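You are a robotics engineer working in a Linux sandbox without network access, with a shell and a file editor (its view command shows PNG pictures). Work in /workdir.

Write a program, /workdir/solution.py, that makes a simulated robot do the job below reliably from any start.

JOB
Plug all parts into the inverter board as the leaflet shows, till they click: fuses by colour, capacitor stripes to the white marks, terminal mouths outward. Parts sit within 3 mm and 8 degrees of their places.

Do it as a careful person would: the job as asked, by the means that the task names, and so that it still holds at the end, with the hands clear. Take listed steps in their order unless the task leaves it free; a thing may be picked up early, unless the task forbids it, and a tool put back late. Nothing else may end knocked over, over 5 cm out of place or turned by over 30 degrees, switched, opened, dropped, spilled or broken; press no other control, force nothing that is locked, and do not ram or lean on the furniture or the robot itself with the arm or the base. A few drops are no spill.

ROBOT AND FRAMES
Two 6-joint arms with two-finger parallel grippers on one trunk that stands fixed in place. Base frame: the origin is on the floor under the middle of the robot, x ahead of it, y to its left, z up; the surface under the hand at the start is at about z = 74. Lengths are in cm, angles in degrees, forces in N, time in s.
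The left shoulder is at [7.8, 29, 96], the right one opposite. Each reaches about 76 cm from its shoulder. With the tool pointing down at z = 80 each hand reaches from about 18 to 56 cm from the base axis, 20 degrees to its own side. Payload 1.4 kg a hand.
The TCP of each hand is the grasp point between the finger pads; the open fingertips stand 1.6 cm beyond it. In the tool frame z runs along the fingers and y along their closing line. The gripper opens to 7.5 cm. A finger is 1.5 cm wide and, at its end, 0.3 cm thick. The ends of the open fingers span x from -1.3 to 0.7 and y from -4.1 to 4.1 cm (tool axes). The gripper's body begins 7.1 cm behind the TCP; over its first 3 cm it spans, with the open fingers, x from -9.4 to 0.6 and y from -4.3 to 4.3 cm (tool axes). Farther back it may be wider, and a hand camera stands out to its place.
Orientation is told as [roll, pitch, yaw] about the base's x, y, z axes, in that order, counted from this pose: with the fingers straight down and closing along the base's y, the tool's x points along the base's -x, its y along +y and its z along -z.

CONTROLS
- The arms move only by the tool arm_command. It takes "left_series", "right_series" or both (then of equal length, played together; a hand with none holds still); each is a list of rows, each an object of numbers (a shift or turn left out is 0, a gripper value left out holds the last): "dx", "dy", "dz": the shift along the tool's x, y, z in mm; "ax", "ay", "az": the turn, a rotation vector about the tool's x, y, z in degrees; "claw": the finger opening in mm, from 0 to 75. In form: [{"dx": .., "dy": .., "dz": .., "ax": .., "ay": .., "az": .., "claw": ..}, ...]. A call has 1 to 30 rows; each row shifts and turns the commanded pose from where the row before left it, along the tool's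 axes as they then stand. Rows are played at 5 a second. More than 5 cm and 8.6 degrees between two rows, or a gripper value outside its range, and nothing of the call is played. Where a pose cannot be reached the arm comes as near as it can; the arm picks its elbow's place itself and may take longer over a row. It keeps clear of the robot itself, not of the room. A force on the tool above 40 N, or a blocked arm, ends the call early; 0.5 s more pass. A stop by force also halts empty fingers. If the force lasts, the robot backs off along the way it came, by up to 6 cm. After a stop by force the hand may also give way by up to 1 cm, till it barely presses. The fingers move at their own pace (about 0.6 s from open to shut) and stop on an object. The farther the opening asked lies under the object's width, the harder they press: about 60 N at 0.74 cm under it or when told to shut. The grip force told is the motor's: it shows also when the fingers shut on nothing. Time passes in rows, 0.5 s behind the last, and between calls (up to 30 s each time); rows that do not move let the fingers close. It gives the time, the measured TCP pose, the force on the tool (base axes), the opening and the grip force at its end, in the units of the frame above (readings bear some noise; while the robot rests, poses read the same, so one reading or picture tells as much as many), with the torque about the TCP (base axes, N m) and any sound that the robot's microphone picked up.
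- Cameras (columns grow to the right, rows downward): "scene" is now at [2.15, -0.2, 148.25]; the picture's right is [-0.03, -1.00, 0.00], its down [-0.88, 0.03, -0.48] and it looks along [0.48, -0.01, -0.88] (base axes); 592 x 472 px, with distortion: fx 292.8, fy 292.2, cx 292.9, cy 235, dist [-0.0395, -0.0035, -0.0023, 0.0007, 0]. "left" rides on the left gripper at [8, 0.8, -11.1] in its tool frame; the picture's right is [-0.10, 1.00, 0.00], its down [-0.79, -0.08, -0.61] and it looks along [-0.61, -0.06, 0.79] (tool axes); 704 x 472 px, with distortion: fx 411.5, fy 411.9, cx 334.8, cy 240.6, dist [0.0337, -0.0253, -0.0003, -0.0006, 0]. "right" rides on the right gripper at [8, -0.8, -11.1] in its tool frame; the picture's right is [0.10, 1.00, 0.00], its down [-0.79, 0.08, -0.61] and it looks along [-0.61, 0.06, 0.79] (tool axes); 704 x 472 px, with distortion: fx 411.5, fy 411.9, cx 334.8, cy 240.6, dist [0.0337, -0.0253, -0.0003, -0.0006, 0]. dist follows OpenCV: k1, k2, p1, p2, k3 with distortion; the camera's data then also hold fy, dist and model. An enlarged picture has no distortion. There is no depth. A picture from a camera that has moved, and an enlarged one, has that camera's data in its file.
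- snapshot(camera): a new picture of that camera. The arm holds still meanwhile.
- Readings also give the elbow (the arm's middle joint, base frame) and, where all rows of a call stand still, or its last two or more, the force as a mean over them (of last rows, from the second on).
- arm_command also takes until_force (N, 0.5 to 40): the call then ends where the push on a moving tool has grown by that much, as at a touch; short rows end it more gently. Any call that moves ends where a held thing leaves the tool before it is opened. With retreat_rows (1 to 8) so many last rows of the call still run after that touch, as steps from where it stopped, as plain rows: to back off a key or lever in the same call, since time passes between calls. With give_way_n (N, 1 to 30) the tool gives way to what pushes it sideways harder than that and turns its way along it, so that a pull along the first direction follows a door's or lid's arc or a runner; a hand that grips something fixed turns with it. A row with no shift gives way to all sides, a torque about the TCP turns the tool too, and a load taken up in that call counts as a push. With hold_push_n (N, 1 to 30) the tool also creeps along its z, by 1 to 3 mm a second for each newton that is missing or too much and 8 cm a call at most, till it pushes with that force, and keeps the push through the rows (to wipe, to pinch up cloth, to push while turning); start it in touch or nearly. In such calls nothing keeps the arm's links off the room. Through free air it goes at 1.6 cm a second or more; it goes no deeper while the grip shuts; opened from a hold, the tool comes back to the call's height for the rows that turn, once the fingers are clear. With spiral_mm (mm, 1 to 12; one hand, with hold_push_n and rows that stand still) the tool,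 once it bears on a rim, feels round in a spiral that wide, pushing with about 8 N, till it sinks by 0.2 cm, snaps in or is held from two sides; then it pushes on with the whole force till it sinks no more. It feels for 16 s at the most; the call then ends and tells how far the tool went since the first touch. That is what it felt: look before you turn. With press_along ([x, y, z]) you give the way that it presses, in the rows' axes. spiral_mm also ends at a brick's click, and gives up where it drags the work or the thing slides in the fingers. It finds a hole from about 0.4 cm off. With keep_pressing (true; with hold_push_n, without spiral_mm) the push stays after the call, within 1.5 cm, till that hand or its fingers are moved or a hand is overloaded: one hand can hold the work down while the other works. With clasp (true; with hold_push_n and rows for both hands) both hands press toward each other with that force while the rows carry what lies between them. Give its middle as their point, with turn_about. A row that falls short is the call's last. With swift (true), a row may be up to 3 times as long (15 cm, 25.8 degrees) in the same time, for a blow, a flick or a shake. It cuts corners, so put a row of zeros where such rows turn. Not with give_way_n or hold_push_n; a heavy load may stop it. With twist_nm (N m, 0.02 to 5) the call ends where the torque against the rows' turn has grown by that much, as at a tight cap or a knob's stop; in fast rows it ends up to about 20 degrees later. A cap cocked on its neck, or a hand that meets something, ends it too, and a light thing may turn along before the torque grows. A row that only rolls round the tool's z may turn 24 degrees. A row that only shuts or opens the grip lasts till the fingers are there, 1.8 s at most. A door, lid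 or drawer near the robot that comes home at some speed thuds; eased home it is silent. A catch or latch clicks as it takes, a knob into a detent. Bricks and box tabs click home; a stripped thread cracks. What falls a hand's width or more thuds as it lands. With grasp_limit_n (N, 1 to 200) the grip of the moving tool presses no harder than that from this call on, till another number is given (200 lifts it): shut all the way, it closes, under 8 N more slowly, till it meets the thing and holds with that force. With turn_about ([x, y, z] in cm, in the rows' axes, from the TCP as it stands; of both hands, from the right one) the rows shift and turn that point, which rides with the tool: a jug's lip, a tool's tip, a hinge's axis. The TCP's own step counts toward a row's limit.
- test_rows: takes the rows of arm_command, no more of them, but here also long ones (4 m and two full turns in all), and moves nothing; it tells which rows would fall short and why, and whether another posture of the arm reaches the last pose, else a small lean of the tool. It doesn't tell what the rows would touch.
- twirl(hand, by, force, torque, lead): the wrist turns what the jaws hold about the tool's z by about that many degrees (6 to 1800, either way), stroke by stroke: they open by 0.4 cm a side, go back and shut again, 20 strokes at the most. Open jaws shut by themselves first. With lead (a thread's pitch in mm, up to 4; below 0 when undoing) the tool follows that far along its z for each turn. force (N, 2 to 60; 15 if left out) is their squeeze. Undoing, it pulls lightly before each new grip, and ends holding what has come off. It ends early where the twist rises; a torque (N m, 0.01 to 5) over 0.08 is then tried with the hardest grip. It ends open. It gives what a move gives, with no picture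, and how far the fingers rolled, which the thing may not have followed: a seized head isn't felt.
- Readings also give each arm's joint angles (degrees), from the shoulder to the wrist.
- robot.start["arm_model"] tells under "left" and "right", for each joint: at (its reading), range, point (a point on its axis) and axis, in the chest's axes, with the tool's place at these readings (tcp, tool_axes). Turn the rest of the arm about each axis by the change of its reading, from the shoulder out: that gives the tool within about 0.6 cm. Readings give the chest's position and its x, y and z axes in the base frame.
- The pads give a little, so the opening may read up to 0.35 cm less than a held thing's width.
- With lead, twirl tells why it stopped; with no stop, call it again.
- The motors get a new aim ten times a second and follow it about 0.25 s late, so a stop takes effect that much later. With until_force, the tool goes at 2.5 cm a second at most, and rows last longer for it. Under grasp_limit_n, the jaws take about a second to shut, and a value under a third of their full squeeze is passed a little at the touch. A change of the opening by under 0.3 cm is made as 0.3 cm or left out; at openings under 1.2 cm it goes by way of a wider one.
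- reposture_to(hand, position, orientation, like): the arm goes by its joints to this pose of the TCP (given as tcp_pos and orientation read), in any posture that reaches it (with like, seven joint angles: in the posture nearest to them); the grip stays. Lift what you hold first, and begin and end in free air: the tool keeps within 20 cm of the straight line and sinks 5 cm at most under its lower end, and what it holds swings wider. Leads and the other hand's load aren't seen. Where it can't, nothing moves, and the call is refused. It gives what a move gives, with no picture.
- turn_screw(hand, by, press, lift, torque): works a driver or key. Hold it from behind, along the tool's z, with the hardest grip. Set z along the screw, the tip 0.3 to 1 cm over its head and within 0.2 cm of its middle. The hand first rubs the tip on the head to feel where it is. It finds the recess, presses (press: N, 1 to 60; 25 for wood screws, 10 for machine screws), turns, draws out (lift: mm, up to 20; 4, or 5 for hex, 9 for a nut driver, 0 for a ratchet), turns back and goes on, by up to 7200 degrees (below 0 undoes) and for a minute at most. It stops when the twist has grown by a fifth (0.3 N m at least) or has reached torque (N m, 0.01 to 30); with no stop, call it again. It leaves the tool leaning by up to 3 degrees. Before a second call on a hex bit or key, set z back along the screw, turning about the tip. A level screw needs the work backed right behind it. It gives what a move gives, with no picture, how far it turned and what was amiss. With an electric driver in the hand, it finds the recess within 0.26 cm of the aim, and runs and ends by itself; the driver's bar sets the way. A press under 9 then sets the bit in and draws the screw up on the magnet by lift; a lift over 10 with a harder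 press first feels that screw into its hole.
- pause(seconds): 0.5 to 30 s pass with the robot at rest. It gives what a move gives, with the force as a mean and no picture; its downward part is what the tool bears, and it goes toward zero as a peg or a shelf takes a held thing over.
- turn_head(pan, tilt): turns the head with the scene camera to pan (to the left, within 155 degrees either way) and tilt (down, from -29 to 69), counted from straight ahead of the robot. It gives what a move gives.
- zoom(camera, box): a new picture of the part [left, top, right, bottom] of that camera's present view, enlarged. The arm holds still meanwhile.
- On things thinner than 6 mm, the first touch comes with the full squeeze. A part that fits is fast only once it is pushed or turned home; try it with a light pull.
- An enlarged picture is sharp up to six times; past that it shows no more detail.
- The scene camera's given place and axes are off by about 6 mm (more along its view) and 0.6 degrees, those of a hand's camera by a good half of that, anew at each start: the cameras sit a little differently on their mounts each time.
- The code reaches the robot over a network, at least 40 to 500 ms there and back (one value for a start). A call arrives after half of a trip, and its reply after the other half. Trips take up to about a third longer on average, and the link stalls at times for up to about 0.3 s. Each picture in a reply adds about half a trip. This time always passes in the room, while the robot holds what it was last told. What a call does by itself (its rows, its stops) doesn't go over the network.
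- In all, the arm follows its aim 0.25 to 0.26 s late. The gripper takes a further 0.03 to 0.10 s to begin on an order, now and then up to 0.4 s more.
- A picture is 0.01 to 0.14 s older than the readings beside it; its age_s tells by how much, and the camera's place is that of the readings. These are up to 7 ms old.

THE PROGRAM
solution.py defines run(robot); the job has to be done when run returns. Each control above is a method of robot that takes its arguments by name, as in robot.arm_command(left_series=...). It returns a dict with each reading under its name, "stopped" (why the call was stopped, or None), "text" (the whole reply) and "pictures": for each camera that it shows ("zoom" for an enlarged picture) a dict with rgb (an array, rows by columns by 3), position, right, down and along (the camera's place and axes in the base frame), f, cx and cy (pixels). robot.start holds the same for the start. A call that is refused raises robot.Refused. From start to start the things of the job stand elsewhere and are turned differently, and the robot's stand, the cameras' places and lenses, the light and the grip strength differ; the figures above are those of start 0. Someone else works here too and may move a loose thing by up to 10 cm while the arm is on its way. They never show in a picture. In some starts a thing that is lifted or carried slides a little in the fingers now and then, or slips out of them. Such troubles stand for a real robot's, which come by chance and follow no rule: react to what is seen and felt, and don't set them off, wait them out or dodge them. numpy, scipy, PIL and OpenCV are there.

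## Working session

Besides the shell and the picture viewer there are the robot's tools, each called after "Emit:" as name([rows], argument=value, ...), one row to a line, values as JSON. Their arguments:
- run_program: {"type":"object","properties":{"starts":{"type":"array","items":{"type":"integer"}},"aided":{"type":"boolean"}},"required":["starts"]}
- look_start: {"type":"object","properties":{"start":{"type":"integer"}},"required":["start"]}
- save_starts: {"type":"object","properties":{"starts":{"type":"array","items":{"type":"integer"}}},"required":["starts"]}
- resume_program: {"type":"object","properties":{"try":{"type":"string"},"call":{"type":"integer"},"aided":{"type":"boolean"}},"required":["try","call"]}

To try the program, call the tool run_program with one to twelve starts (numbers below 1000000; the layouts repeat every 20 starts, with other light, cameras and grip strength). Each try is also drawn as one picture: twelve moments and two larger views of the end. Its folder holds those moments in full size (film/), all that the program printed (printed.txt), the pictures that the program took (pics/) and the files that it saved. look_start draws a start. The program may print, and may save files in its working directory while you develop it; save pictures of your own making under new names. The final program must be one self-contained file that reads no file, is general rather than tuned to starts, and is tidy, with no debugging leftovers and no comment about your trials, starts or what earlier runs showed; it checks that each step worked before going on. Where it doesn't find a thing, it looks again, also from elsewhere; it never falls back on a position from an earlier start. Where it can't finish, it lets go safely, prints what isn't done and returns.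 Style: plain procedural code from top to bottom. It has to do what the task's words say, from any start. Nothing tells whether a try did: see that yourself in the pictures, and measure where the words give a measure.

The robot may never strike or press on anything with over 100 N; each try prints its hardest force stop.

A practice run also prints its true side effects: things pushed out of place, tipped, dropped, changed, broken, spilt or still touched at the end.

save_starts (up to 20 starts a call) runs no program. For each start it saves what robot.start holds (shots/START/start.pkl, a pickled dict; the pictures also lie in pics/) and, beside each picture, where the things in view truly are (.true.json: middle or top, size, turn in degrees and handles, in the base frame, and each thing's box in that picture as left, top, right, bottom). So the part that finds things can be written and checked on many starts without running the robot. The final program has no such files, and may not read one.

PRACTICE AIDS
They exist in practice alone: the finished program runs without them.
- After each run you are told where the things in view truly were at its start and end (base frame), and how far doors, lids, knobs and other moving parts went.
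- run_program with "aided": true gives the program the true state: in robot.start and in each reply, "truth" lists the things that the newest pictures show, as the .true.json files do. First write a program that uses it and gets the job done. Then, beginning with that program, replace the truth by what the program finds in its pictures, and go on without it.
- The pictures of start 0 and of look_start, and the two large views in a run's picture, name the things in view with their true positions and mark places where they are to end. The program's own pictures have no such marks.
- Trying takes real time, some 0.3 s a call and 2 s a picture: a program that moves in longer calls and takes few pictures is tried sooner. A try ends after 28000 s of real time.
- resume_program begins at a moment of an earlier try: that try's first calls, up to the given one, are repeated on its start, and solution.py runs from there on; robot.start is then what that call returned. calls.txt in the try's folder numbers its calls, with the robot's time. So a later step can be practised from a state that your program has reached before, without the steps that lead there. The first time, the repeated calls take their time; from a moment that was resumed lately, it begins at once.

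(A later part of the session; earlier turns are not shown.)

```bash
cd /workdir; cat src/s9a_track.py src/s9b_skills.py
```

```text
# ---------------------------------------------------------------- keeping track of the loose parts

def loose_parts():
    return [part for part in S.parts if not part.seated and part.hand is None]


def missing():
    return {part.name for part in loose_parts() if part.pose is None}


def unclaimed(point, distance):
    return all(norm((middle(part.kind, part.pose) - point)[:2]) > distance
               for part in loose_parts() if part.pose is not None)


def matches_at(pic, point, names, radius):
    """(match, pose, name) for each kind round a point; less where a close look has not found that kind."""
    matches = []
    for name in sorted(names):
        score, T = locate(KINDS[name], pic, point, radius)
        if T is not None:
            doubts = sum(n == name and norm(p - middle(KINDS[name], T)) < 2 for n, p in S.refuted)
            matches.append((score - 0.12 * doubts, T, name))
    return matches


def adopt(matches, least):
    """Gives the best matches to the parts that are missing."""
    for score, T, name in sorted(matches, key=lambda m: -m[0]):
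        if score > least and name in missing() and unclaimed(middle(KINDS[name], T), 1.6):
            next(part for part in loose_parts() if part.name == name and part.pose is None).pose = T
            say('  found', name, score, middle(KINDS[name], T), 'up', T[2, :3], 'yaw', yaw_of(T))  #dev


def scene_tiles():
    for hand in HANDS:
        park(hand)
    snapshot('scene')
    return [zoom('scene', np.array([x, y, 75]), 2.8) for x in (32, 62) for y in (27, -22)]


def matches_on_board(pic):
    points = carry(S.board, box(np.arange(-14, 15, 3.5), np.arange(-8.75, 9, 3.5), (1,)))
    return [match for point in points if in_frame(pic, point)
            for match in matches_at(pic, point, missing() & set(likely_kinds(pic, point)), 2.5)]


def matches_from_hand(point):
    """Looks down on the place round a point with the camera of a free hand."""
    for hand in sorted(HANDS, key=lambda h: -SIDE[h] * point[1]):
        views = [] if held_by(hand) else viewpoints(hand, point, (27, 34))
        if len(views):
            park(OTHER[hand])
            travel(hand, min(views, key=lambda q: (tool_at(hand, q) @ mount(hand))[2, 2]), claw=7.5)
            pic = snapshot(hand)
            return matches_on_board(pic) + [
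                match for spot in spots([pic]) if unclaimed(spot, 2)
                for match in matches_at(pic, spot, missing() & set(likely_kinds(pic, spot)), 2)]
    return []


def survey():
    """Finds all loose parts anew: with the scene camera, and what that does not show with the hands' cameras."""
    tiles, matches = scene_tiles(), []
    for part in loose_parts():
        part.pose = None
    for point in spots(tiles):
        tile = min(tiles, key=lambda pic: abs(pixel(pic, point) / pic['rgb'].shape[1::-1] - 0.5).max())
        names = missing() & set(likely_kinds(tile, point))
        if names:
            matches += matches_at(zoom('scene', point, 6), point, names, 1.8)
    adopt(matches, 0.7)
    if missing():
        say('  missing', missing())  #dev
        matches += matches_on_board(zoom('scene', S.board[:3, 3], 4))
        adopt(matches, 0.7)
    S.fixtures.append(UNKNOWN)
    for x, y in ((24, 0), (24, -28), (24, 28), (42, 0), (54, -26), (54, 26), (56, 0)):
        if missing():
            try:
                matches += matches_from_hand(np.array([x, y, TABLE_Z]))
            except Trouble:
                continue
            adopt(matches, 0.7)
    S.fixtures.pop()
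    adopt(matches, 0.5)
    say('  survey done; missing', missing())  #dev


def examine(part, hand):
    """Takes a close look at a resting part. Returns whether it lies much as it was known to."""
    known, kind = part.pose, part.kind
    pic = snapshot(hand)
    score, T = locate(kind, pic, middle(kind, known), 2, known)
    if T is not None: show('examine', pic, [(kind.model, T)], middle(kind, T)); say('  examine', part.name, score, offset(known, T))  #dev
    if score < 0.62:
        S.refuted.append((part.name, middle(kind, known)))
        part.pose = None
        raise Trouble('the %s is not where it was' % part.name)
    part.pose = T
    return norm(offset(known, T)[3:]) < 16


# ---------------------------------------------------------------- keeping track of a held part
# 'hold' is the part's pose in the tool frame; 'firm' tells that a picture has confirmed it.

def squared(kind, hold):
    """The pose that a part takes when the fingers close on it: centred between them and flat against them."""
    across = hold[1, :3].copy()
    if kind is KINDS['capacitor'] and abs(across[2]) < 0.7:
        across[2] = 0
    else:
        across *= abs(across) == abs(across).max()
    swing = np.cross(hold[:3, :3] @ unit(across), [0, 1, 0])
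    centre = middle(kind, hold)
    return pose(centre * [1, 0, 1], rot(np.degrees(swing / np.sinc(np.arcsin(norm(swing)) / np.pi)))) @ pose(-centre) @ hold


def other_ways(kind):
    """Turns of a part about its own axis that are easily mistaken for each other."""
    angles = range(30, 360, 30) if kind is KINDS['capacitor'] else [180] * (kind.ways == 1)
    return [turn(z=angle) for angle in angles]


def spotted(kind, pic, guesses, radius, keep):
    """The best few of the guessed poses, each shifted by up to so many cm to where the picture shows the part."""
    scale = pic['f'] / norm(pic['pose'][:3, 3] - middle(kind, guesses[0]))
    step = max(2, round(0.12 * scale))
    shifts, found = shift_grid(radius * scale, step), []
    for T in guesses:
        scores = colour_scores(kind, pic, T, shifts) + edge_scores(kind.model, pic, T, shifts, step / 2)
        found.append((scores.max(), swung(pic, T, shifts[scores.argmax()])))
    return [T for _, T in sorted(found, key=lambda f: -f[0])[:keep]]


def check_grip(part):
    if gap(part.hand) < 0.35:
        part.hand = part.pose = None
        raise Trouble('the %s has slipped out' % part.name)


def look_held(part, pic=None):
    """Finds how a part lies in the fingers: as it was believed to, unless it has clearly slid or is turned."""
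    check_grip(part)
    kind, A = part.kind, tool(part.hand)
    pic = dict(pic or snapshot(part.hand), hiders=hiders(part))
    roll = 8 if kind is KINDS['capacitor'] else 0

    def refit(hold, shift, tilt):
        T = A @ squared(kind, hold)
        sigma = np.array([shift, 0.07, shift, 0.6, tilt, 0.6]) + np.r_[0, 0, 0, roll * abs(hold[:3, 2])]
        score, T = rate(kind, pic, T, sigma, axes=A[:3, :3])
        return score, inv(A) @ T

    score, hold = refit(part.hold, 0.12, 1.2)
    centre = middle(kind, part.hold)
    guesses = [A @ pose(centre, rot([0, tilt, 0])) @ pose(-centre) @ part.hold @ way
               for tilt in range(-32, 33, 8) for way in [np.eye(4)] + other_ways(kind)]
    rival = max([refit(inv(A) @ T, 0.4, 6) for T in spotted(kind, pic, guesses, 1, 5)], key=lambda r: r[0])
    say('  held', part.name, 'gap', gap(part.hand), score, offset(part.hold, hold), 'rival', rival[0], offset(hold, rival[1]))  #dev
    if rival[0] > score + 0.07:
        score, hold = rival
    part.hold, part.firm = hold, score > 0.55
    show('held', pic, [(kind.model, A @ hold)], middle(kind, A @ hold))  #dev


# ---------------------------------------------------------------- taking, passing on and laying down

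def back_off(hand, opening):
    """Opens the fingers and draws them back along their own axis."""
    grip(hand, opening)
    glide(hand, tool(hand) @ BACK, speed=5, learn=False, rest=0)


def close_in(hand, goal):
    """Brings the open fingers to a pose along their own axis. Returns whether they got there."""
    if norm(offset(goal @ BACK, tool(hand)) * [1, 1, 0.2, 0.05, 0.05, 0.05]) > 0.15:
        glide(hand, goal @ BACK)
    for _ in range(2):
        glide(hand, goal, speed=3, learn=False)
        miss = norm(offset(goal, tool(hand))[:3])
        say('  close_in', offset(goal, tool(hand)), forces(hand))  #dev
        if not 0.25 < miss < 1:
            break
    return miss < 0.55


def pick(part, take):
    """Takes a resting part, unless a close look shows that it calls for another grasp."""
    _, hand, G, width = take

    def opening():
        return pick_opening((part.pose @ G)[None], np.array([width]), round_about(part, middle(part.kind, part.pose)))

    park(OTHER[hand])
    travel(hand, part.pose @ G @ BACK, claw=opening()[0][0], rest=3)
    if not examine(part, hand):
        return
    goal = part.pose @ G
    if not np.isfinite(opening()[1] + strain(hand, goal) + strain(hand, goal @ BACK)):
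        return
    S.misses.append(goal)
    if close_in(hand, goal):
        grip(hand, 0)
    say('  gripped', gap(hand), 'of', width)  #dev
    if not 0.35 < gap(hand) < width + 0.3:
        back_off(hand, width + 1.5)
        raise Trouble('the grip on the %s missed' % part.name)
    part.hand, part.hold = hand, squared(part.kind, inv(tool(hand)) @ part.pose)
    glide(hand, pose([0, 0, 1.5]) @ tool(hand) @ pose([0, 0, -1.5 * (lean(goal) < 15)]), speed=3, learn=False)
    look_held(part)
    S.misses.pop()


def hand_over(part, seat, where):
    """Passes a part to the other hand, which takes it with the given grasp."""
    giver, kind, (_, taker, G, width) = part.hand, part.kind, seat
    travel(giver, where @ inv(part.hold), rest=3)
    look_held(part)
    T = tool(giver) @ part.hold
    if not part.firm or norm(offset(where, T)[3:]) > 12:
        return
    travel(taker, T @ G @ BACK, claw=width + 2 * SPARE, rest=3)
    pic = snapshot(taker, part)
    score, seen = rate(kind, pic, spotted(kind, pic, [T], 1.2, 1)[0], [0.3] * 3 + [1.5] * 3, prior=T)
    say('  taker sees', score, offset(T @ G, seen @ G), 'q', joints(giver), joints(taker)); show('taker', pic, [(kind.model, seen)], middle(kind, seen))  #dev
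    T = seen if score > 0.5 else T
    if close_in(taker, T @ G):
        grip(taker, 0)
    say('  taken', gap(taker), 'of', width, forces(taker))  #dev
    if abs(gap(taker) - width + 0.08) > 0.3:
        back_off(taker, width + 2 * SPARE)
        part.firm = False
        raise Trouble('the %s hand missed the %s' % (taker, part.name))
    part.hand, part.hold = taker, squared(kind, inv(tool(taker)) @ T)
    back_off(giver, gap(giver) + 2 * SPARE + 0.1)
    park(giver)
    look_held(part)


def lay_down(part, seats):
    hand, width = part.hand, gap(part.hand) + 0.1
    T = plan_laying(part, seats, width)
    say('  lay at', middle(part.kind, T), 'up', T[2, :3], 'lean', lean(T @ inv(part.hold)))  #dev
    goal = T @ inv(part.hold)
    park(OTHER[hand])
    travel(hand, pose([0, 0, 2.5]) @ goal)
    check_grip(part)
    glide(hand, pose([0, 0, -0.05]) @ goal, learn=False)
    part.hand, part.pose, part.laid = None, T, part.laid + 1
    back_off(hand, width + 2 * SPARE)


# ---------------------------------------------------------------- plugging in

HOVER = 2.2  # run-up of the pins, over which the joints take up their friction
ERRORS = box(*[np.arange(-0.36, 0.37, 0.04)] * 2)  # by how much the pictures may misplace the pins


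def caught(miss, blur):
    """The chance that pins which are so far off find their holes."""
    return 1 / (1 + np.exp((norm(miss) - 0.11) / blur))


def sight_seat(part, target):
    """Looks at the board and the held part in one picture. Returns the part's place as the arm now has it."""
    pic = snapshot(part.hand)
    board = sight_board(pic)
    look_held(part, pic)
    if board is None: say('  NO BOARD')  #dev
    return target if board is None else board @ inv(S.board) @ target


def plug(part, target):
    """Sets the pins down lightly, in other places till they sink in, and presses the part home."""
    hand, kind = part.hand, part.kind
    park(OTHER[hand])
    planned = part.hold
    travel(hand, pose([0, 0, kind.pin + HOVER]) @ target @ inv(part.hold), rest=3)
    seat = sight_seat(part, target)
    say('  seat', offset(target, seat), 'q', joints(hand), 'lean', lean(tool(hand)))  #dev
    unsure = unit(carry(inv(seat), (tool(hand) @ mount(hand))[:3, 3])[:2])
    belief = (1 + (ERRORS @ unsure / 0.11) ** 2 / 4 + (ERRORS @ [-unsure[1], unsure[0]] / 0.06) ** 2 / 4) ** -3
    drift = np.zeros(2)
    for attempt in range(14):
        if not part.firm or norm(offset(planned, part.hold) * [1, 1, 1, 0.05, 0.05, 0.05]) > 0.5:
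            return
        aim = -ERRORS[(caught(ERRORS[:, None] - ERRORS, 0.04) @ belief).argmax()]
        above = seat @ pose([*(aim - drift), kind.pin]) @ inv(part.hold)
        glide(hand, pose([0, 0, -0.4]) @ above, learn=False, push=thrust(hand, (tool(hand) @ part.hold)[:3, 3], 4))
        place = offset(sight_seat(part, target), tool(hand) @ part.hold)
        say(' LAND', attempt, 'aim', aim, 'drift', drift, 'place', place, 'pin', kind.pin, 'read', offset(seat, tool(hand) @ part.hold)[:3], 'u', unsure, forces(hand))  #dev
        if place[2] < kind.pin - 0.25 or caught(place[:2] + ERRORS, 0.02) @ belief > 0.15 * belief.sum():
            if press_home(part, target, place[2]):
                return
        belief *= 1 - 0.9 * caught(place[:2] + ERRORS, 0.02)
        drift += np.clip(place[:2] - aim, -0.3, 0.3) * (0.7 if attempt == 0 else 0.4)
        glide(hand, pose([0, 0, HOVER]) @ above, speed=5, learn=False)
    part.firm = False
    raise Trouble('the %s does not find its holes' % part.name)


def press_home(part, target, height):
    """Presses harder and harder while the part sinks. Lets go and returns True once it has clicked home."""
    hand, kind = part.hand, part.kind
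    for force in (12, 22, 30):
        bottom = pose([0, 0, -min(height, 0.4)]) @ tool(hand)
        start, push = S.aim[hand], thrust(hand, (tool(hand) @ part.hold)[:3, 3], force)
        end = leading(hand, [solve(hand, bottom)])[0][-1] + push
        text = play(hand, [start + (end - start) * share for share in (0.25, 0.5, 0.75, 1)], rest=2)
        place = offset(sight_seat(part, target), tool(hand) @ part.hold)
        height = place[2]
        say(' PRESS', force, 'place', place, 'read', offset(target, tool(hand) @ part.hold)[:3], forces(hand), 'snap' in text)  #dev
        if 'snap' in text:
            part.hand, part.pose, part.seated = None, target, True
            play(hand, [(S.aim[hand] + joints(hand)) / 2, joints(hand)], rest=0)
            back_off(hand, gap(hand) + 2 * SPARE)
            return True
        if height > kind.pin - 0.25:
            break
    play(hand, [joints(hand)], rest=0)
    return False


# ---------------------------------------------------------------- the job

def present_grasp(part):
    """The grasp with which a part is held, rated like the nearest of its kind's grasps."""
    table, G = grasps_of(part.kind), inv(part.hold)
    k = [norm(((table.pose - G)[:, :3] * [2, 2, 2, 1]).reshape(-1, 12)).argmin()]
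    return SimpleNamespace(pose=G[None], width=table.width[k], cost=table.cost[k], aside=table.aside[k])


def pass_on(part, target, seats):
    """Plugs a held part in, or gives it to the other hand, or lays it down: whichever promises most."""
    hand, grasp, limit = part.hand, present_grasp(part), detour_cost(part, seats) + 3
    if not part.firm or norm(offset(part.hold, squared(part.kind, part.hold))[3:]) > 5:
        return lay_down(part, seats)
    direct = min([seat[0] for seat in seatings(part, target, hand, grasp, 1)] + [limit])
    take = (grasp.cost[0], hand, grasp.pose[0], grasp.width[0])
    cost, _, seat, where = handover(part, [take], seats[OTHER[hand]], direct - 2 * (direct < limit))
    say('OPTIONS', part.name, hand, 'direct', direct, 'handover', cost if seat else None, 'limit', limit)  #dev
    if seat:
        hand_over(part, seat, where)
    elif direct < limit:
        plug(part, target)
    else:
        lay_down(part, seats)


def fetch(name, seats):
    """Takes the handiest loose part of a kind."""
    if name in missing():
        survey()
    plans = [(*plan_fetch(part, seats), part) for part in loose_parts() if part.name == name and part.pose is not None]
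    cost, take, part = min(plans, key=lambda plan: plan[0], default=(0, None, None))
    if take is None:
        for part in loose_parts():
            part.pose = None if part.name == name else part.pose
        raise Trouble('no %s is within reach' % name)
    say('FETCH', name, take[1], 'cost', cost, 'at', middle(part.kind, part.pose), 'lean', lean(part.pose @ take[2]), 'w', take[3])  #dev
    pick(part, take)


def recover():
    """After trouble: notes what has left the fingers and lifts the hands off whatever they touch."""
    call('pause', seconds=1)
    for hand in HANDS:
        part = held_by(hand)
        if part and gap(hand) < 0.35:
            part.hand = part.pose = None
        try:
            if clearance(placed(tool(hand), carried_balls(hand, gap(hand))), obstacles()) < 1:
                glide(hand, pose([0, 0, 2.5]) @ tool(hand), learn=False)
        except Trouble:
            pass


def fill(name, target):
    """Gets a part of that name into its place. Returns whether that worked."""
    seats = all_seatings(next(part for part in S.parts if part.name == name and not part.seated), target)
    for _ in range(24):
        checkpoint()  #dev
        part = held_by('left') or held_by('right')
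        try:
            if part is None:
                fetch(name, seats)
            elif part.name != name:
                lay_down(part, {hand: [] for hand in HANDS})
            else:
                pass_on(part, target, seats)
        except Trouble as trouble:
            print('Trying again:', trouble)
            say('TROUBLE', trouble)  #dev
            recover()
        if any(part.seated and part.pose is target for part in S.parts):
            return True
    return False


def get_ready(robot):
    begin(robot)
    for hand in HANDS:
        park(hand)
    call('turn_head', pan=0, tilt=58)
    find_board()
    balance([S.lens['scene']])
    map_fixtures(scene_tiles())
    S.fixtures.append(UNKNOWN)
    for hand in HANDS:
        calibrate_arm(hand)
    S.fixtures.pop()
    survey()


def run(robot):
    get_ready(robot)
    for name, slot in itertools.chain(*STEPS):
        if not fill(name, S.board @ pose(slot)):
            print('Not done:', name)
    for hand in HANDS:
        park(hand)
```

```bash
cd /workdir; cat src/s5_room.py src/s8_plan.py src/s6_setup.py
```

```text
# ---------------------------------------------------------------- keeping clear of things
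# An obstacle is a box: (pose of its middle, half sizes, name). A hand is a set of balls: rows of place and radius.

def block(T, *spans, name=''):
    corners = box(*spans)
    return T @ pose(corners.mean(0)), np.ptp(corners, axis=0) / 2, name


STAND = block(np.eye(4), (-20, 15.6), 84, (85, 89.5), name='stand')
UNKNOWN = block(np.eye(4), (0, 200), 400, (0, TABLE_Z + 6), name='all that may stand on the bench')


def part_blocks(part_kind, T, name=''):
    size = part_kind.size
    ends = part_kind.model.corners[part_kind.model.corners[:, 2] < -0.1]
    return [block(T, size[0], size[1], (0, size[2]), name=name),
            block(T, *zip(ends.min(0)[:2], ends.max(0)[:2]), (-part_kind.pin, 0), name=name)]


def finger_balls():
    """One finger, measured from the edge of the gap."""
    balls = []
    table = np.array([(z, *x, *y) for z, x, y in FINGER[::-1]])
    for z in (1.5, 1.0, 0.4, -0.3, -1.33, -2.4, -3.6, -5.2, -7.1):
        back, front, inner, outer = (np.interp(z, table[:, 0], column) for column in table[:, 1:].T)
        for x in np.linspace(back, front, 3 if z > 0 else 4 if z > -3 else 5):
            balls += [(x, y, z, 0.035 * (1.5 - z)) for y in (inner, outer)]
    return np.array(balls)


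FINGER_BALLS = finger_balls()
BODY_BALLS = np.array([(x, y, -8.7, 1.9) for x in (-8, -5.4, -2.8, -0.3) for y in (-4, -1.4, 1.4, 4)]
                      + [(-4.4, 0, -12.5, 3.8), (-4.4, 0, -16.6, 4.4), (1.5, 0, -12.6, 1.6), (4.5, 0, -12.6, 1.6),
                         (8.5, 0, -11.8, 3.1)])
HAND_BALLS = np.vstack([FINGER_BALLS, FINGER_BALLS * [1, -1, 1, 1], BODY_BALLS])
JAW = np.repeat([0.5, -0.5, 0], [len(FINGER_BALLS), len(FINGER_BALLS), len(BODY_BALLS)])[:, None] * [0, 1, 0, 0]


def hand_balls(opening):
    return HAND_BALLS + np.multiply.outer(opening, JAW)


def placed(T, balls):
    """Balls carried to a pose, or to each of a stack of poses."""
    points = balls[..., :3] @ np.swapaxes(T[..., :3, :3], -1, -2) + T[..., None, :3, 3]
    return np.concatenate([points, np.broadcast_to(balls[..., 3:], (*points.shape[:-1], 1))], -1)


def arm_balls(hand, q):
    """The links above the hand."""
    _, places, axes = chain(hand, true_joints(hand, q))
    centres = [places[2] + (places[3] - places[2]) * share for share in (0, 0.25, 0.5, 0.75, 1)]
    return placed(stand(hand), np.c_[centres + [places[4] + 4 * axes[4], places[4] - 4 * axes[4]],
                                     [6, 4.5, 4.5, 4.5, 4.6, 3.7, 3.7]])


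def part_balls(part_kind):
    """Points all over a part, in its own frame."""
    (w, t, h), pin = part_kind.size, part_kind.pin
    points = itertools.product(np.linspace(-w / 2, w / 2, 3), (-t / 2, 0, t / 2), (0, h / 2, h))
    tips = part_kind.model.corners[part_kind.model.corners[:, 2] < 0.01 - pin]
    points = np.vstack([list(points), box(*zip(tips.min(0)[:2], tips.max(0)[:2]), (-pin,))])
    return np.c_[points, np.zeros(len(points))]


def clearance(balls, blocks):
    """The least distance between a set of balls (or each of a stack of sets) and the boxes; below 0 they overlap."""
    balls = balls.astype(np.float32)
    frames, halves = (np.array([b[k] for b in blocks], np.float32) for k in (0, 1))
    x, y, z = (abs(balls[..., :3] @ frames[:, :3, k].T - (frames[:, :3, k] * frames[:, :3, 3]).sum(1)) - halves[:, k]
               for k in range(3))
    outside = np.sqrt(np.maximum(x, 0) ** 2 + np.maximum(y, 0) ** 2 + np.maximum(z, 0) ** 2)
    return (outside + np.minimum(np.maximum(np.maximum(x, y), z), 0) - balls[..., 3:]).min((-1, -2))


def near(blocks, point, distance):
    return [b for b in blocks if clearance(np.r_[point, 0][None], [b]) < distance]


def apart(a, b):
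    """The least distance between two sets of balls, or between the sets of two stacks."""
    a, b = a[..., :, None, :], b[..., None, :, :]
    return (norm(a[..., :3] - b[..., :3]) - a[..., 3] - b[..., 3]).min((-1, -2))


def obstacles(skip=None):
    blocks = list(S.fixtures)
    for part in S.parts:
        if part is not skip and part.pose is not None and part.hand is None:
            blocks += part_blocks(part.kind, part.pose, part.name)
    return blocks


def held_by(hand):
    return next((part for part in S.parts if part.hand == hand), None)


def carried_balls(hand, opening):
    """The hand and what it holds, in the tool frame."""
    part = held_by(hand)
    return np.vstack([hand_balls(opening)] + ([placed(part.hold, part_balls(part.kind))] if part else []))


def path_room(hand, path, balls, blocks, other):
    """How much room is to spare along a path of joint angles. Less is asked for close to its two ends."""
    samples = [path[0]]
    for a, b in zip(path, path[1:]):
        count = int((abs(b - a) * [1, 1, 0.8, 0.5, 0.4, 0.3]).max() / 2.5) + 1
        samples += [a + (b - a) * (k + 1) / count for k in range(count)]
    ends, least = [tool_at(hand, path[0]), tool_at(hand, path[-1])], 99.
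    for q in samples[1:-1]:
        T = tool_at(hand, q)
        away = min(norm(T[:3, 3] - end[:3, 3]) + 0.1 * norm(offset(end, T)[3:]) for end in ends)
        all_balls = np.vstack([placed(T, balls), arm_balls(hand, q)])
        room = min(clearance(all_balls, blocks), apart(all_balls[::2], other) - 0.5)
        least = min(least, room - min(0.3 + 0.3 * away, 2.2))
        if least < -1:
            break
    return least


def route(hand, goal, opening):
    """A path of joint angles to the goal that keeps clear of everything: straight, or by one or two waypoints."""
    start, rest = joints(hand), OTHER[hand]
    balls, blocks = carried_balls(hand, opening), obstacles()
    other = np.vstack([placed(tool(rest), carried_balls(rest, gap(rest))), arm_balls(rest, joints(rest))])
    rng = np.random.default_rng(0)

    def raised(q, height):
        return rough_joints(hand, pose([0, 0, height]) @ tool_at(hand, q))

    paths = [[]]
    for height in (2, 4, 7, 11):
        paths += [[raised((start + goal) / 2, height)], [raised(start, height)], [raised(goal, height)],
                  [raised(start, height), raised(goal, height)]]
    for spread in np.linspace(0.2, 1.5, 150):
        shift = rng.normal(size=6) * [15, 15, 20, 30, 25, 40] * spread + np.array([0, -12, 5, 0, 0, 0]) * spread
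        paths.append([start + (goal - start) * share + shift for share in ((0.5,), (0.1, 0.9))[rng.integers(2)]])
    best = (-99, None)
    for vias in paths:
        if all(slack(q) > 1.5 for q in vias):
            room = path_room(hand, [start] + vias + [goal], balls, blocks, other)
            best = max(best, (room, vias), key=lambda b: b[0])
            if room > 0:
                break
    if best[0] < -0.9:
        raise Trouble('no clear way for the %s arm' % hand)
    return best[1] + [goal]


def travel(hand, goal, claw=None, rest=2):
    """Takes the arm through free air to a true pose or to given joint angles."""
    if S.adrift[hand]:
        anchor(hand)
    goal = solve(hand, goal) if np.ndim(goal) == 2 else np.array(goal, float)
    if slack(goal) < -1:
        raise Trouble('the %s arm does not reach that far' % hand)
    path = route(hand, goal, max(gap(hand), claw or 0))
    last = goal - ([joints(hand)] + path)[-2]
    way = np.clip(last / 1.5, -1, 1)
    path[-1] = goal + way * np.where(way > 0, *S.lag[hand])
    slow = path[-1] - last * min(0.5, 2.5 / max(abs(last).max(), 0.1))
    play(hand, path[:-1] + [slow, path[-1]], claw, rest)
    if rest and abs(joints(hand) - goal).max() > 4:
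        S.adrift[hand] = True
        raise Trouble('the %s arm did not arrive' % hand)


PARKED = np.array([-61., 5, 95, 80, 90, 0])


def park(hand, claw=None):
    if abs(joints(hand) - PARKED).max() > 5:
        travel(hand, PARKED, claw, rest=0)


# ---------------------------------------------------------------- choosing grasps
# A grasp is the tool's pose in the part's frame, with the width between the fingers and a cost; lower is better.

PAD = np.array([(x, 0, z) for z in np.arange(1.375, -1.3, -0.25)
                for x in np.arange(0.45, np.interp(z, (-1.33, 1.5), (-2.6, -0.73)), -0.25)])
PAD_POINT = pose([0.15, 0, -1.05])  # from the point that is gripped to the TCP
BACK = pose([0, 0, -3.6])           # from a grasp to where its approach begins
SPARE = 0.5                         # room on each side of a part for fingers that open or take it from the other hand


def stations(low, high):
    reach = max((high - low) / 2 - 0.5, 0.15)
    return (low + high) / 2 + np.linspace(-reach, reach, 2 * int(np.ceil(min(reach / 0.45, 3))) + 1)


def grasps_of(kind):
    """All grasps with the pads flat on two faces of a part. 'aside' is the grip's distance from the part's z axis."""
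    if not hasattr(kind, 'grasps'):
        table = []
        spins = range(0, 90, 15) if kind is KINDS['capacitor'] else [0]
        for spin, axis, angle, flip in itertools.product(spins, (0, 1), range(0, 360, 10), (1, -1)):
            low, high = kind.faces[axis].min(0), kind.faces[axis].max(0)
            y = flip * np.eye(3)[axis]
            z = rot(y * angle) @ [0, 0, -1]
            G = np.array([pose(point, np.c_[np.cross(y, z), y, z]) @ PAD_POINT for point in
                          box(*[(0,) if k == axis else stations(low[k], high[k]) for k in range(3)])])
            pad = placed(G, np.c_[PAD, PAD[:, 1]])[..., :3]
            on = ((pad > low) & (pad < high)).all(-1)
            area, centre = on.sum(1) / 16, (pad * on[..., None]).sum(1) / np.maximum(on.sum(1), 1)[:, None]
            cost = 3 * np.maximum(1 - area / 2.4, 0) ** 2 + 0.4 * norm(centre - [0, 0, kind.size[2] / 2]) ** 2
            table += [(turn(z=spin) @ G[k], high[axis] - low[axis], cost[k], norm(centre[k, :2]))
                      for k in np.flatnonzero(area > 0.7)]
        kind.grasps = SimpleNamespace(**dict(zip(('pose', 'width', 'cost', 'aside'), map(np.array, zip(*table)))))
    return kind.grasps


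def loose_grasps(kind, T):
    """Grasps from any side, good enough to move a resting part to a better place."""
    table, corners, centre = [], carry(T, kind.model.corners), middle(kind, T)
    for yaw, lean, short in itertools.product(range(0, 360, 10), range(-48, 49, 8), (0, 0.7)):
        R = rot([0, 0, yaw]) @ rot([0, lean, 0]) @ DOWN
        across = (corners - centre) @ R[:, 1]
        askew = np.degrees(np.arccos(min(abs(R[:, 1] @ T[:3, :3]).max(), 1)))
        point = centre + R[:, 1] * (across.max() + across.min()) / 2 - short * R[:, 2] * [1.4, 1.4, 0]
        point[2] = max(corners[:, 2].max() - 1.3, corners[:, 2].min() + 0.55 + 0.006 * abs(lean))
        on_pins = abs(R[:, 1] @ T[:3, 2]) > 0.7
        table.append((inv(T) @ pose(point, R) @ PAD_POINT, np.ptp(across), 3 + (askew / 15) ** 2 + on_pins + 2 * short))
    return SimpleNamespace(**dict(zip(('pose', 'width', 'cost'), map(np.array, zip(*table)))))


def strain(hand, poses):
    """The cost of the arm's posture at each pose: it moves finely only well within its reach."""
    q = rough_joints(hand, poses)
    cost = (np.maximum(14 - slack(q), 0) / 8) ** 2 + (np.maximum(44 - q[..., 2], 0) / 14) ** 2
    return np.where(slack(q) > 1, cost, np.inf)


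def lean(poses):
    return np.degrees(np.arccos(np.clip(-poses[..., 2, 2], -1, 1)))


def squeeze(room, least, ample):
    """The cost of having only so much room."""
    return np.where(room > least, 4 * (np.maximum(ample - room, 0) / (ample - least)) ** 2, np.inf)


def best_of(hand, grasps, cost, room_cost, count):
    """The cheapest grasps, as (cost, hand, pose, width); the room round them is checked only as far as needed."""
    order, chosen = np.argsort(cost)[:np.isfinite(cost).sum()], []
    for first in range(0, len(order), 150):
        some = order[first:first + 150]
        if len(chosen) >= count and cost[some[0]] > chosen[count - 1][0]:
            break
        chosen += [(c, hand, grasps.pose[k], grasps.width[k]) for k, c in zip(some, cost[some] + room_cost(some)) if c < 99]
        chosen.sort(key=lambda c: c[0])
    return chosen[:count]


def round_about(part, point):
    """The obstacles near a point. What is right under it is sunk a little, since the fingertips may touch that."""
    blocks = []
    for T, half, name in near(obstacles(part), point, 24):
        under = abs(T[2, 3] + half[2] - floor_at(point)) < 0.01
        blocks.append((pose([0, 0, -0.45 * under]) @ T, half, name))
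    return blocks


def pick_opening(poses, widths, blocks):
    """The opening with which to go down on a part at each pose, and its cost."""
    costs = [squeeze(np.minimum(*[clearance(placed(P, hand_balls(widths + 2 * spare)), blocks)
                                  for P in (poses, poses @ BACK)]), 0.1, 0.55) + extra
             for spare, extra in ((0.75, 0), (0.35, 1.5))]
    return widths + np.where(costs[0] <= costs[1], 1.5, 0.7), np.minimum(*costs)


def picks(part, T, hand, grasps, count):
    """The best grasps with which a hand can take a part that rests at T."""
    poses, blocks = T @ grasps.pose, round_about(part, middle(part.kind, T))
    cost = grasps.cost + np.where((lean(poses) < 50) & (grasps.width < 6), (lean(poses) / 25) ** 2, np.inf)
    cost += np.max([strain(hand, P) for P in (poses, poses @ BACK, pose([0, 0, 1.5]) @ poses)], axis=0)
    cost += np.array([0] + [4 * (norm(poses[:, :3, 3] - miss[:3, 3]) + norm(poses[:, :3, 0] - miss[:3, 0]) < 0.7)
                            for miss in S.misses], object).sum()
    return best_of(hand, grasps, cost, lambda k: pick_opening(poses[k], grasps.width[k], blocks)[1], count)


def seatings(part, target, hand, grasps, count):
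    """The best grasps with which a hand can plug a part in."""
    poses, blocks = target @ grasps.pose, near(obstacles(part), target[:3, 3], 24)
    cost = grasps.cost + 3 * grasps.aside ** 2 + np.where(lean(poses) < 43, (lean(poses) / 20) ** 2, np.inf)
    cost += 1.5 * np.maximum(strain(hand, poses), strain(hand, pose([0, 0, 3]) @ poses))

    def room_cost(k):
        room = [clearance(placed(poses[k], hand_balls(grasps.width[k] + 2 * s)), blocks) for s in (0, SPARE)]
        return squeeze(np.minimum(*room), 0.2, 0.7)

    return best_of(hand, grasps, cost, room_cost, count)


def between_hands(A, a_width, B, b_width):
    """The room between two hands with grasps A and B (stacks) on one part, while either of them is open."""
    room = []
    for P, p_width, Q, q_width in ((A, a_width, B, b_width), (B, b_width, A, a_width)):
        for p_spare, q_spare in ((0, 2 * SPARE), (2 * SPARE, 0)):
            balls = placed(np.linalg.inv(P) @ Q, hand_balls(q_width + q_spare)).astype(np.float32)
            balls[..., 1] = abs(balls[..., 1])
            for k, faces in enumerate(SHUT_HAND):
                inward = faces[:, 1] * (p_width + p_spare)[:, None, None] / 2 * (k < 3)
                room.append(((balls[..., :3] @ faces[:, :3].T + faces[:, 3] - inward).max(-1) - balls[..., 3]).min(-1))
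        room.append(apart(placed(P, BODY_BALLS), placed(Q, BODY_BALLS)) - 1)
    return np.min(room, axis=0)


SHUT_HAND = [faces.astype(np.float32) for faces in hand_solids(0)[3:]]
MEETINGS = np.array([pose(place, R) for place in box((30, 36, 42), (-7, 0, 7), (85, 89, 94))
                     for R in Rotation.random(1200, random_state=0).as_matrix()])


def meeting(part, giver, A, B):
    """Where a hand with grasp A can give a part to the other with grasp B: (cost, the part's pose)."""
    taker, blocks = OTHER[giver], obstacles(part)
    cost = strain(giver, MEETINGS @ A) + (MEETINGS[:, 2, 3] - 85) / 6 + abs(MEETINGS[:, 0, 3] - 38) / 12
    poses, cost = MEETINGS[cost < 9], cost[cost < 9]
    cost += np.max([strain(taker, poses @ B), strain(taker, poses @ B @ BACK), strain(giver, poses @ A @ BACK)], axis=0)
    for k in np.argsort(cost)[:min(60, np.isfinite(cost).sum())]:
        arms = [np.vstack([arm_balls(hand, rough_joints(hand, poses[k] @ G)), placed(poses[k] @ G, BODY_BALLS),
                           placed(poses[k] @ G @ BACK, BODY_BALLS)]) for hand, G in ((giver, A), (taker, B))]
        if clearance(np.vstack(arms), blocks) > 2.5 and min(apart(arms[0][:7], arms[1]), apart(arms[0], arms[1][:7])) > 3:
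            return cost[k], poses[k]
    return np.inf, None


def handover(part, takes, seats, limit):
    """The best pair of a grasp that takes a part and one of the other hand that seats it: (cost, take, seat, where)."""
    best, fitting = (limit, None, None, None), []
    if not takes or not seats:
        return best
    (a_cost, _, A, a_width), (b_cost, _, B, b_width) = (map(np.array, zip(*grasps)) for grasps in (takes, seats))
    cost = a_cost[:, None] + b_cost + np.where(A[:, :3, 2] @ B[:, :3, 2].T < 0.45, 2, np.inf)
    order = np.argsort(cost, axis=None)[:min((cost < limit).sum(), 9000)]
    for first in range(0, len(order), 300):
        i, j = np.unravel_index(order[first:first + 300], cost.shape)
        if len(fitting) > 20 and cost[i[0], j[0]] > fitting[0][0]:
            break
        total = cost[i, j] + squeeze(between_hands(A[i], a_width[i], B[j], b_width[j]), 0.15, 0.6)
        fitting = sorted(fitting + [f for f in zip(total, i, j) if f[0] < limit])
    tried = []
    for total, i, j in fitting:
        relative = A[i, :3, :3].T @ B[j, :3, :3]
        if total < best[0] and len(tried) < 6 and all(abs(relative - R).max() > 0.3 for R in tried):
            tried.append(relative)
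            extra, where = meeting(part, takes[i][1], A[i], B[j])
            best = min(best, (total + extra, takes[i], seats[j], where), key=lambda b: b[0])
    return best


def plan_pick(part, T, seats):
    """The best way to take a part that rests at T, straight to its place or by the other hand: (cost, grasp)."""
    best, grasps = (40, None), grasps_of(part.kind)
    for hand in HANDS:
        if seats[hand]:
            cost, _, G, width = map(np.array, zip(*seats[hand]))
            direct = picks(part, T, hand, SimpleNamespace(pose=G, width=width, cost=cost), 1)
            best = min([best] + [(take[0], take) for take in direct], key=lambda b: b[0])
    for hand in HANDS:
        if seats[OTHER[hand]] and best[0] > seats[OTHER[hand]][0][0] + 2:
            pair = handover(part, picks(part, T, hand, grasps, 120), seats[OTHER[hand]], best[0])
            best = pair[:2] if pair[1] else best
    return best


def all_seatings(part, target):
    return {hand: seatings(part, target, hand, grasps_of(part.kind), 160) for hand in HANDS}


def detour_cost(part, seats):
    """The cost of laying a part down and taking it anew."""
    return 9 + 3 * part.laid + min([seats[hand][0][0] for hand in HANDS if seats[hand]], default=np.inf)


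def plan_fetch(part, seats):
    """As plan_pick; but where that is poor, a grasp with which the part can be laid down somewhere better."""
    best, detour = plan_pick(part, part.pose, seats), detour_cost(part, seats)
    for hand, grasps in itertools.product(HANDS, (grasps_of(part.kind), loose_grasps(part.kind, part.pose))):
        if best[0] > detour:
            best = min([best] + [(take[0] + detour, take) for take in picks(part, part.pose, hand, grasps, 1)],
                       key=lambda b: b[0])
    return best


def plan_laying(part, seats, width):
    """Where a held part is best laid down so that it can be taken anew. Returns its pose there."""
    hand, G, kind = part.hand, inv(part.hold), part.kind
    inner = shaped(S.bench, cv2.MORPH_ERODE, 9)[::12, ::12]
    poses = []
    for x, y, _ in PLAN[::12, ::12][inner & (PLAN[::12, ::12, 0] > 23) & (PLAN[::12, ::12, 0] < 58)]:
        floors = {floor_at(corner) for corner in box(5, 5, (0,)) + [x, y, 0]}
        if len(floors) == 1 and max(floors) < FOAM_Z + 0.2 and abs(y) < 26:
            poses.append(pose([x, y, max(floors) - TABLE_Z]))
    rests = [T for T, _ in resting_poses(kind, TABLE_Z) if T[2, 2] < 0.9 and lean(T @ G) < 50]
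    poses = (np.array(poses)[:, None] @ np.array(rests[::2] or [np.eye(4)])).reshape(-1, 4, 4)
    wanted = OTHER[min(HANDS, key=lambda h: seats[h][0][0] if seats[h] else 99)]
    cost = np.maximum(strain(hand, poses @ G), strain(hand, poses @ G @ BACK)) + (lean(poses @ G) / 30) ** 2
    cost += abs(norm(poses[:, :2, 3] - [6, 30 * SIDE[wanted]]) - 34) / 5 + 2 * (poses[:, 2, kind.flat] < 0.9)
    things = [b for b in obstacles(part) if b[2] not in ('bench', 'holder')]
    found = []
    for k in np.argsort(cost)[:min(np.isfinite(cost).sum(), 1500)]:
        T = poses[k]
        if len(found) < 8 and all(norm(T[:3, 3] - F[:3, 3]) > 9 or abs(T - F)[:3, :3].max() > 0.8 for _, F in found) \
                and clearance(placed(T, part_balls(kind)), things) > 2.2 \
                and clearance(placed(T @ G, hand_balls(width + 2 * SPARE)), round_about(part, middle(kind, T))) > 0.15:
            found.append((0.3 * cost[k] + plan_pick(part, T, seats)[0], T))
    if not found:
        raise Trouble('no place to lay the %s down' % part.name)
    return min(found, key=lambda f: f[0])[1]


# ---------------------------------------------------------------- getting to know the bench

def begin(robot):
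    S.robot, S.now = robot, robot.start
    S.correction = {hand: CORRECTION_MEAN.copy() for hand in HANDS}
    S.mount = {hand: inv(read_tool(hand)) @ given_pose(robot.start['pictures'][hand]) for hand in HANDS}
    S.aim = {hand: joints(hand) for hand in HANDS}
    S.way = {hand: np.zeros(6) for hand in HANDS}
    S.lag = {hand: np.array([[0.4, 1.05, 0.8, 0.6, 0.7, 0.55], [0.4, 1.3, 1.1, 0.65, 0.7, 0.55]]) for hand in HANDS}
    S.adrift = {hand: True for hand in HANDS}
    S.sightings = {hand: [] for hand in HANDS}
    S.finger_sightings = {hand: [] for hand in HANDS}
    S.lens = {hand: dict(robot.start['pictures'][hand]) for hand in HANDS}
    S.scene_fix, S.balance = np.eye(4), {}
    S.fixtures = [UNKNOWN, STAND]
    S.parts = [SimpleNamespace(name=name, kind=KINDS[name], pose=None, hand=None, hold=None, firm=False, seated=False,
                               laid=0) for name, _ in itertools.chain(*STEPS)]
    S.misses, S.refuted = [], []


def find_board():
    """Finds the board in the scene picture, lays the world frame on it and corrects the scene camera."""
    whole = snapshot('scene')
    r, g, b = np.moveaxis(whole['rgb'].astype(np.float32), -1, 0)
    green = cv2.morphologyEx(((g > 1.35 * r) & (g > 1.1 * b)).astype(np.uint8), cv2.MORPH_CLOSE, np.ones((5, 5)))
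    _, _, stats, middles = cv2.connectedComponentsWithStats(green)
    for k in np.argsort(-stats[1:, 4])[:3] + 1:
        middle = ground(whole, middles[k], BOARD_Z)
        pic = zoom('scene', middle, 3.6)
        guesses = [pose(middle, rot([0, 0, yaw])) for yaw in range(-180, 180, 3)]
        T, _, quality = search(BOARD, pic, guesses, 40, [2, 2, 2, 1, 1, 4], keep=3)
        if quality > 0.45:
            S.board = pose([T[0, 3], T[1, 3], BOARD_Z], rot([0, 0, np.degrees(np.arctan2(T[1, 0], T[0, 0]))]))
            S.scene_fix = S.board @ inv(T) @ S.scene_fix
            snapshot('scene')
            return
    raise Trouble('the board is not in sight')


def sight_board(pic, wide=False):
    """Fits the board in a hand's picture and lets the arm's calibration learn from it. Returns its pose or None."""
    hand = pic['camera']
    if wide:
        guesses = [pic['pose'] @ turn(z=a) @ inv(pic['pose']) @ S.board for a in (-6, -3, 0, 3, 6)]
        T, information, quality = search(BOARD, pic, guesses, 80, [2, 2, 2, 4, 4, 4])
    else:
        T, information, quality = fit(BOARD, [pic], S.board, [0.5] * 3 + [1] * 3, reaches=(7, 5, 4, 3, 2, 1.5, 1.2, 1.2))
    if quality < 0.42:
        return None
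    S.sightings[hand].append((settled_joints(hand), inv(pic['pose']) @ T, weigh(information, 0.05, 0.08)))
    return T


def sight_fingers(pic):
    hand, T = pic['camera'], tool(pic['camera'])
    model, pic = finger_model(gap(hand)), dict(pic, hiders=[])
    T, information, quality = search(model, pic, [T], 28, [0.4] * 3 + [0.3] * 3)
    if quality > 0.3:
        S.finger_sightings[hand].append((None, inv(pic['pose']) @ T, weigh(information, 0.04, 0.25)))


def viewpoints(hand, point, distances):
    """Postures in which the hand's camera looks at the place round a point."""
    rng, views = np.random.default_rng(1), []
    blocks, balls = obstacles(), hand_balls(7.5)
    for _ in range(4000):
        R = rot([*rng.uniform(-38, 38, 2), 0]) @ rot([0, 0, rng.uniform(-180, 180)]) @ DOWN
        aim = carry(mount(hand), np.array([0, -0.2, 1]) * rng.uniform(*distances))
        T = pose(point + rng.uniform(-1, 1, 3) * [3, 6, 0] - R @ aim, R)
        q = rough_joints(hand, T)
        if slack(q) > 6 and clearance(placed(T, balls), blocks) > 3.5:
            views.append(q)
    return np.array(views)


def board_views(hand):
    """Postures, as unlike each other as may be, from which the hand's camera sees the board."""
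    views = viewpoints(hand, carry(S.board, [0, -1, 0]), (19, 27))
    scale = np.array([2, 1.5, 1, 1, 1.3, 0.5])
    chosen = [views[norm((views - [30, 30, 85, 60, 90, 0]) * scale).argmin()]]
    while len(chosen) < 7:
        chosen.append(views[norm((views[:, None] - chosen) * scale).min(1).argmax()])
    return chosen[:1] + sorted(chosen[1:], key=lambda q: q[5])


def calibrate_arm(hand):
    pics = []
    for n, q in enumerate(board_views(hand)):
        travel(hand, q, claw=(7.5, 2, 4.5)[n % 3], rest=3)
        pic = snapshot(hand)
        if n < 3:
            sight_fingers(pic)
        sight_board(pic, wide=True)
        calibrate(hand)
        pics.append(dress(pic, hand, None))
    if len(S.sightings[hand]) < 4:
        raise Trouble('the %s camera does not find the board' % hand)
    balance(pics)
    park(hand)
```

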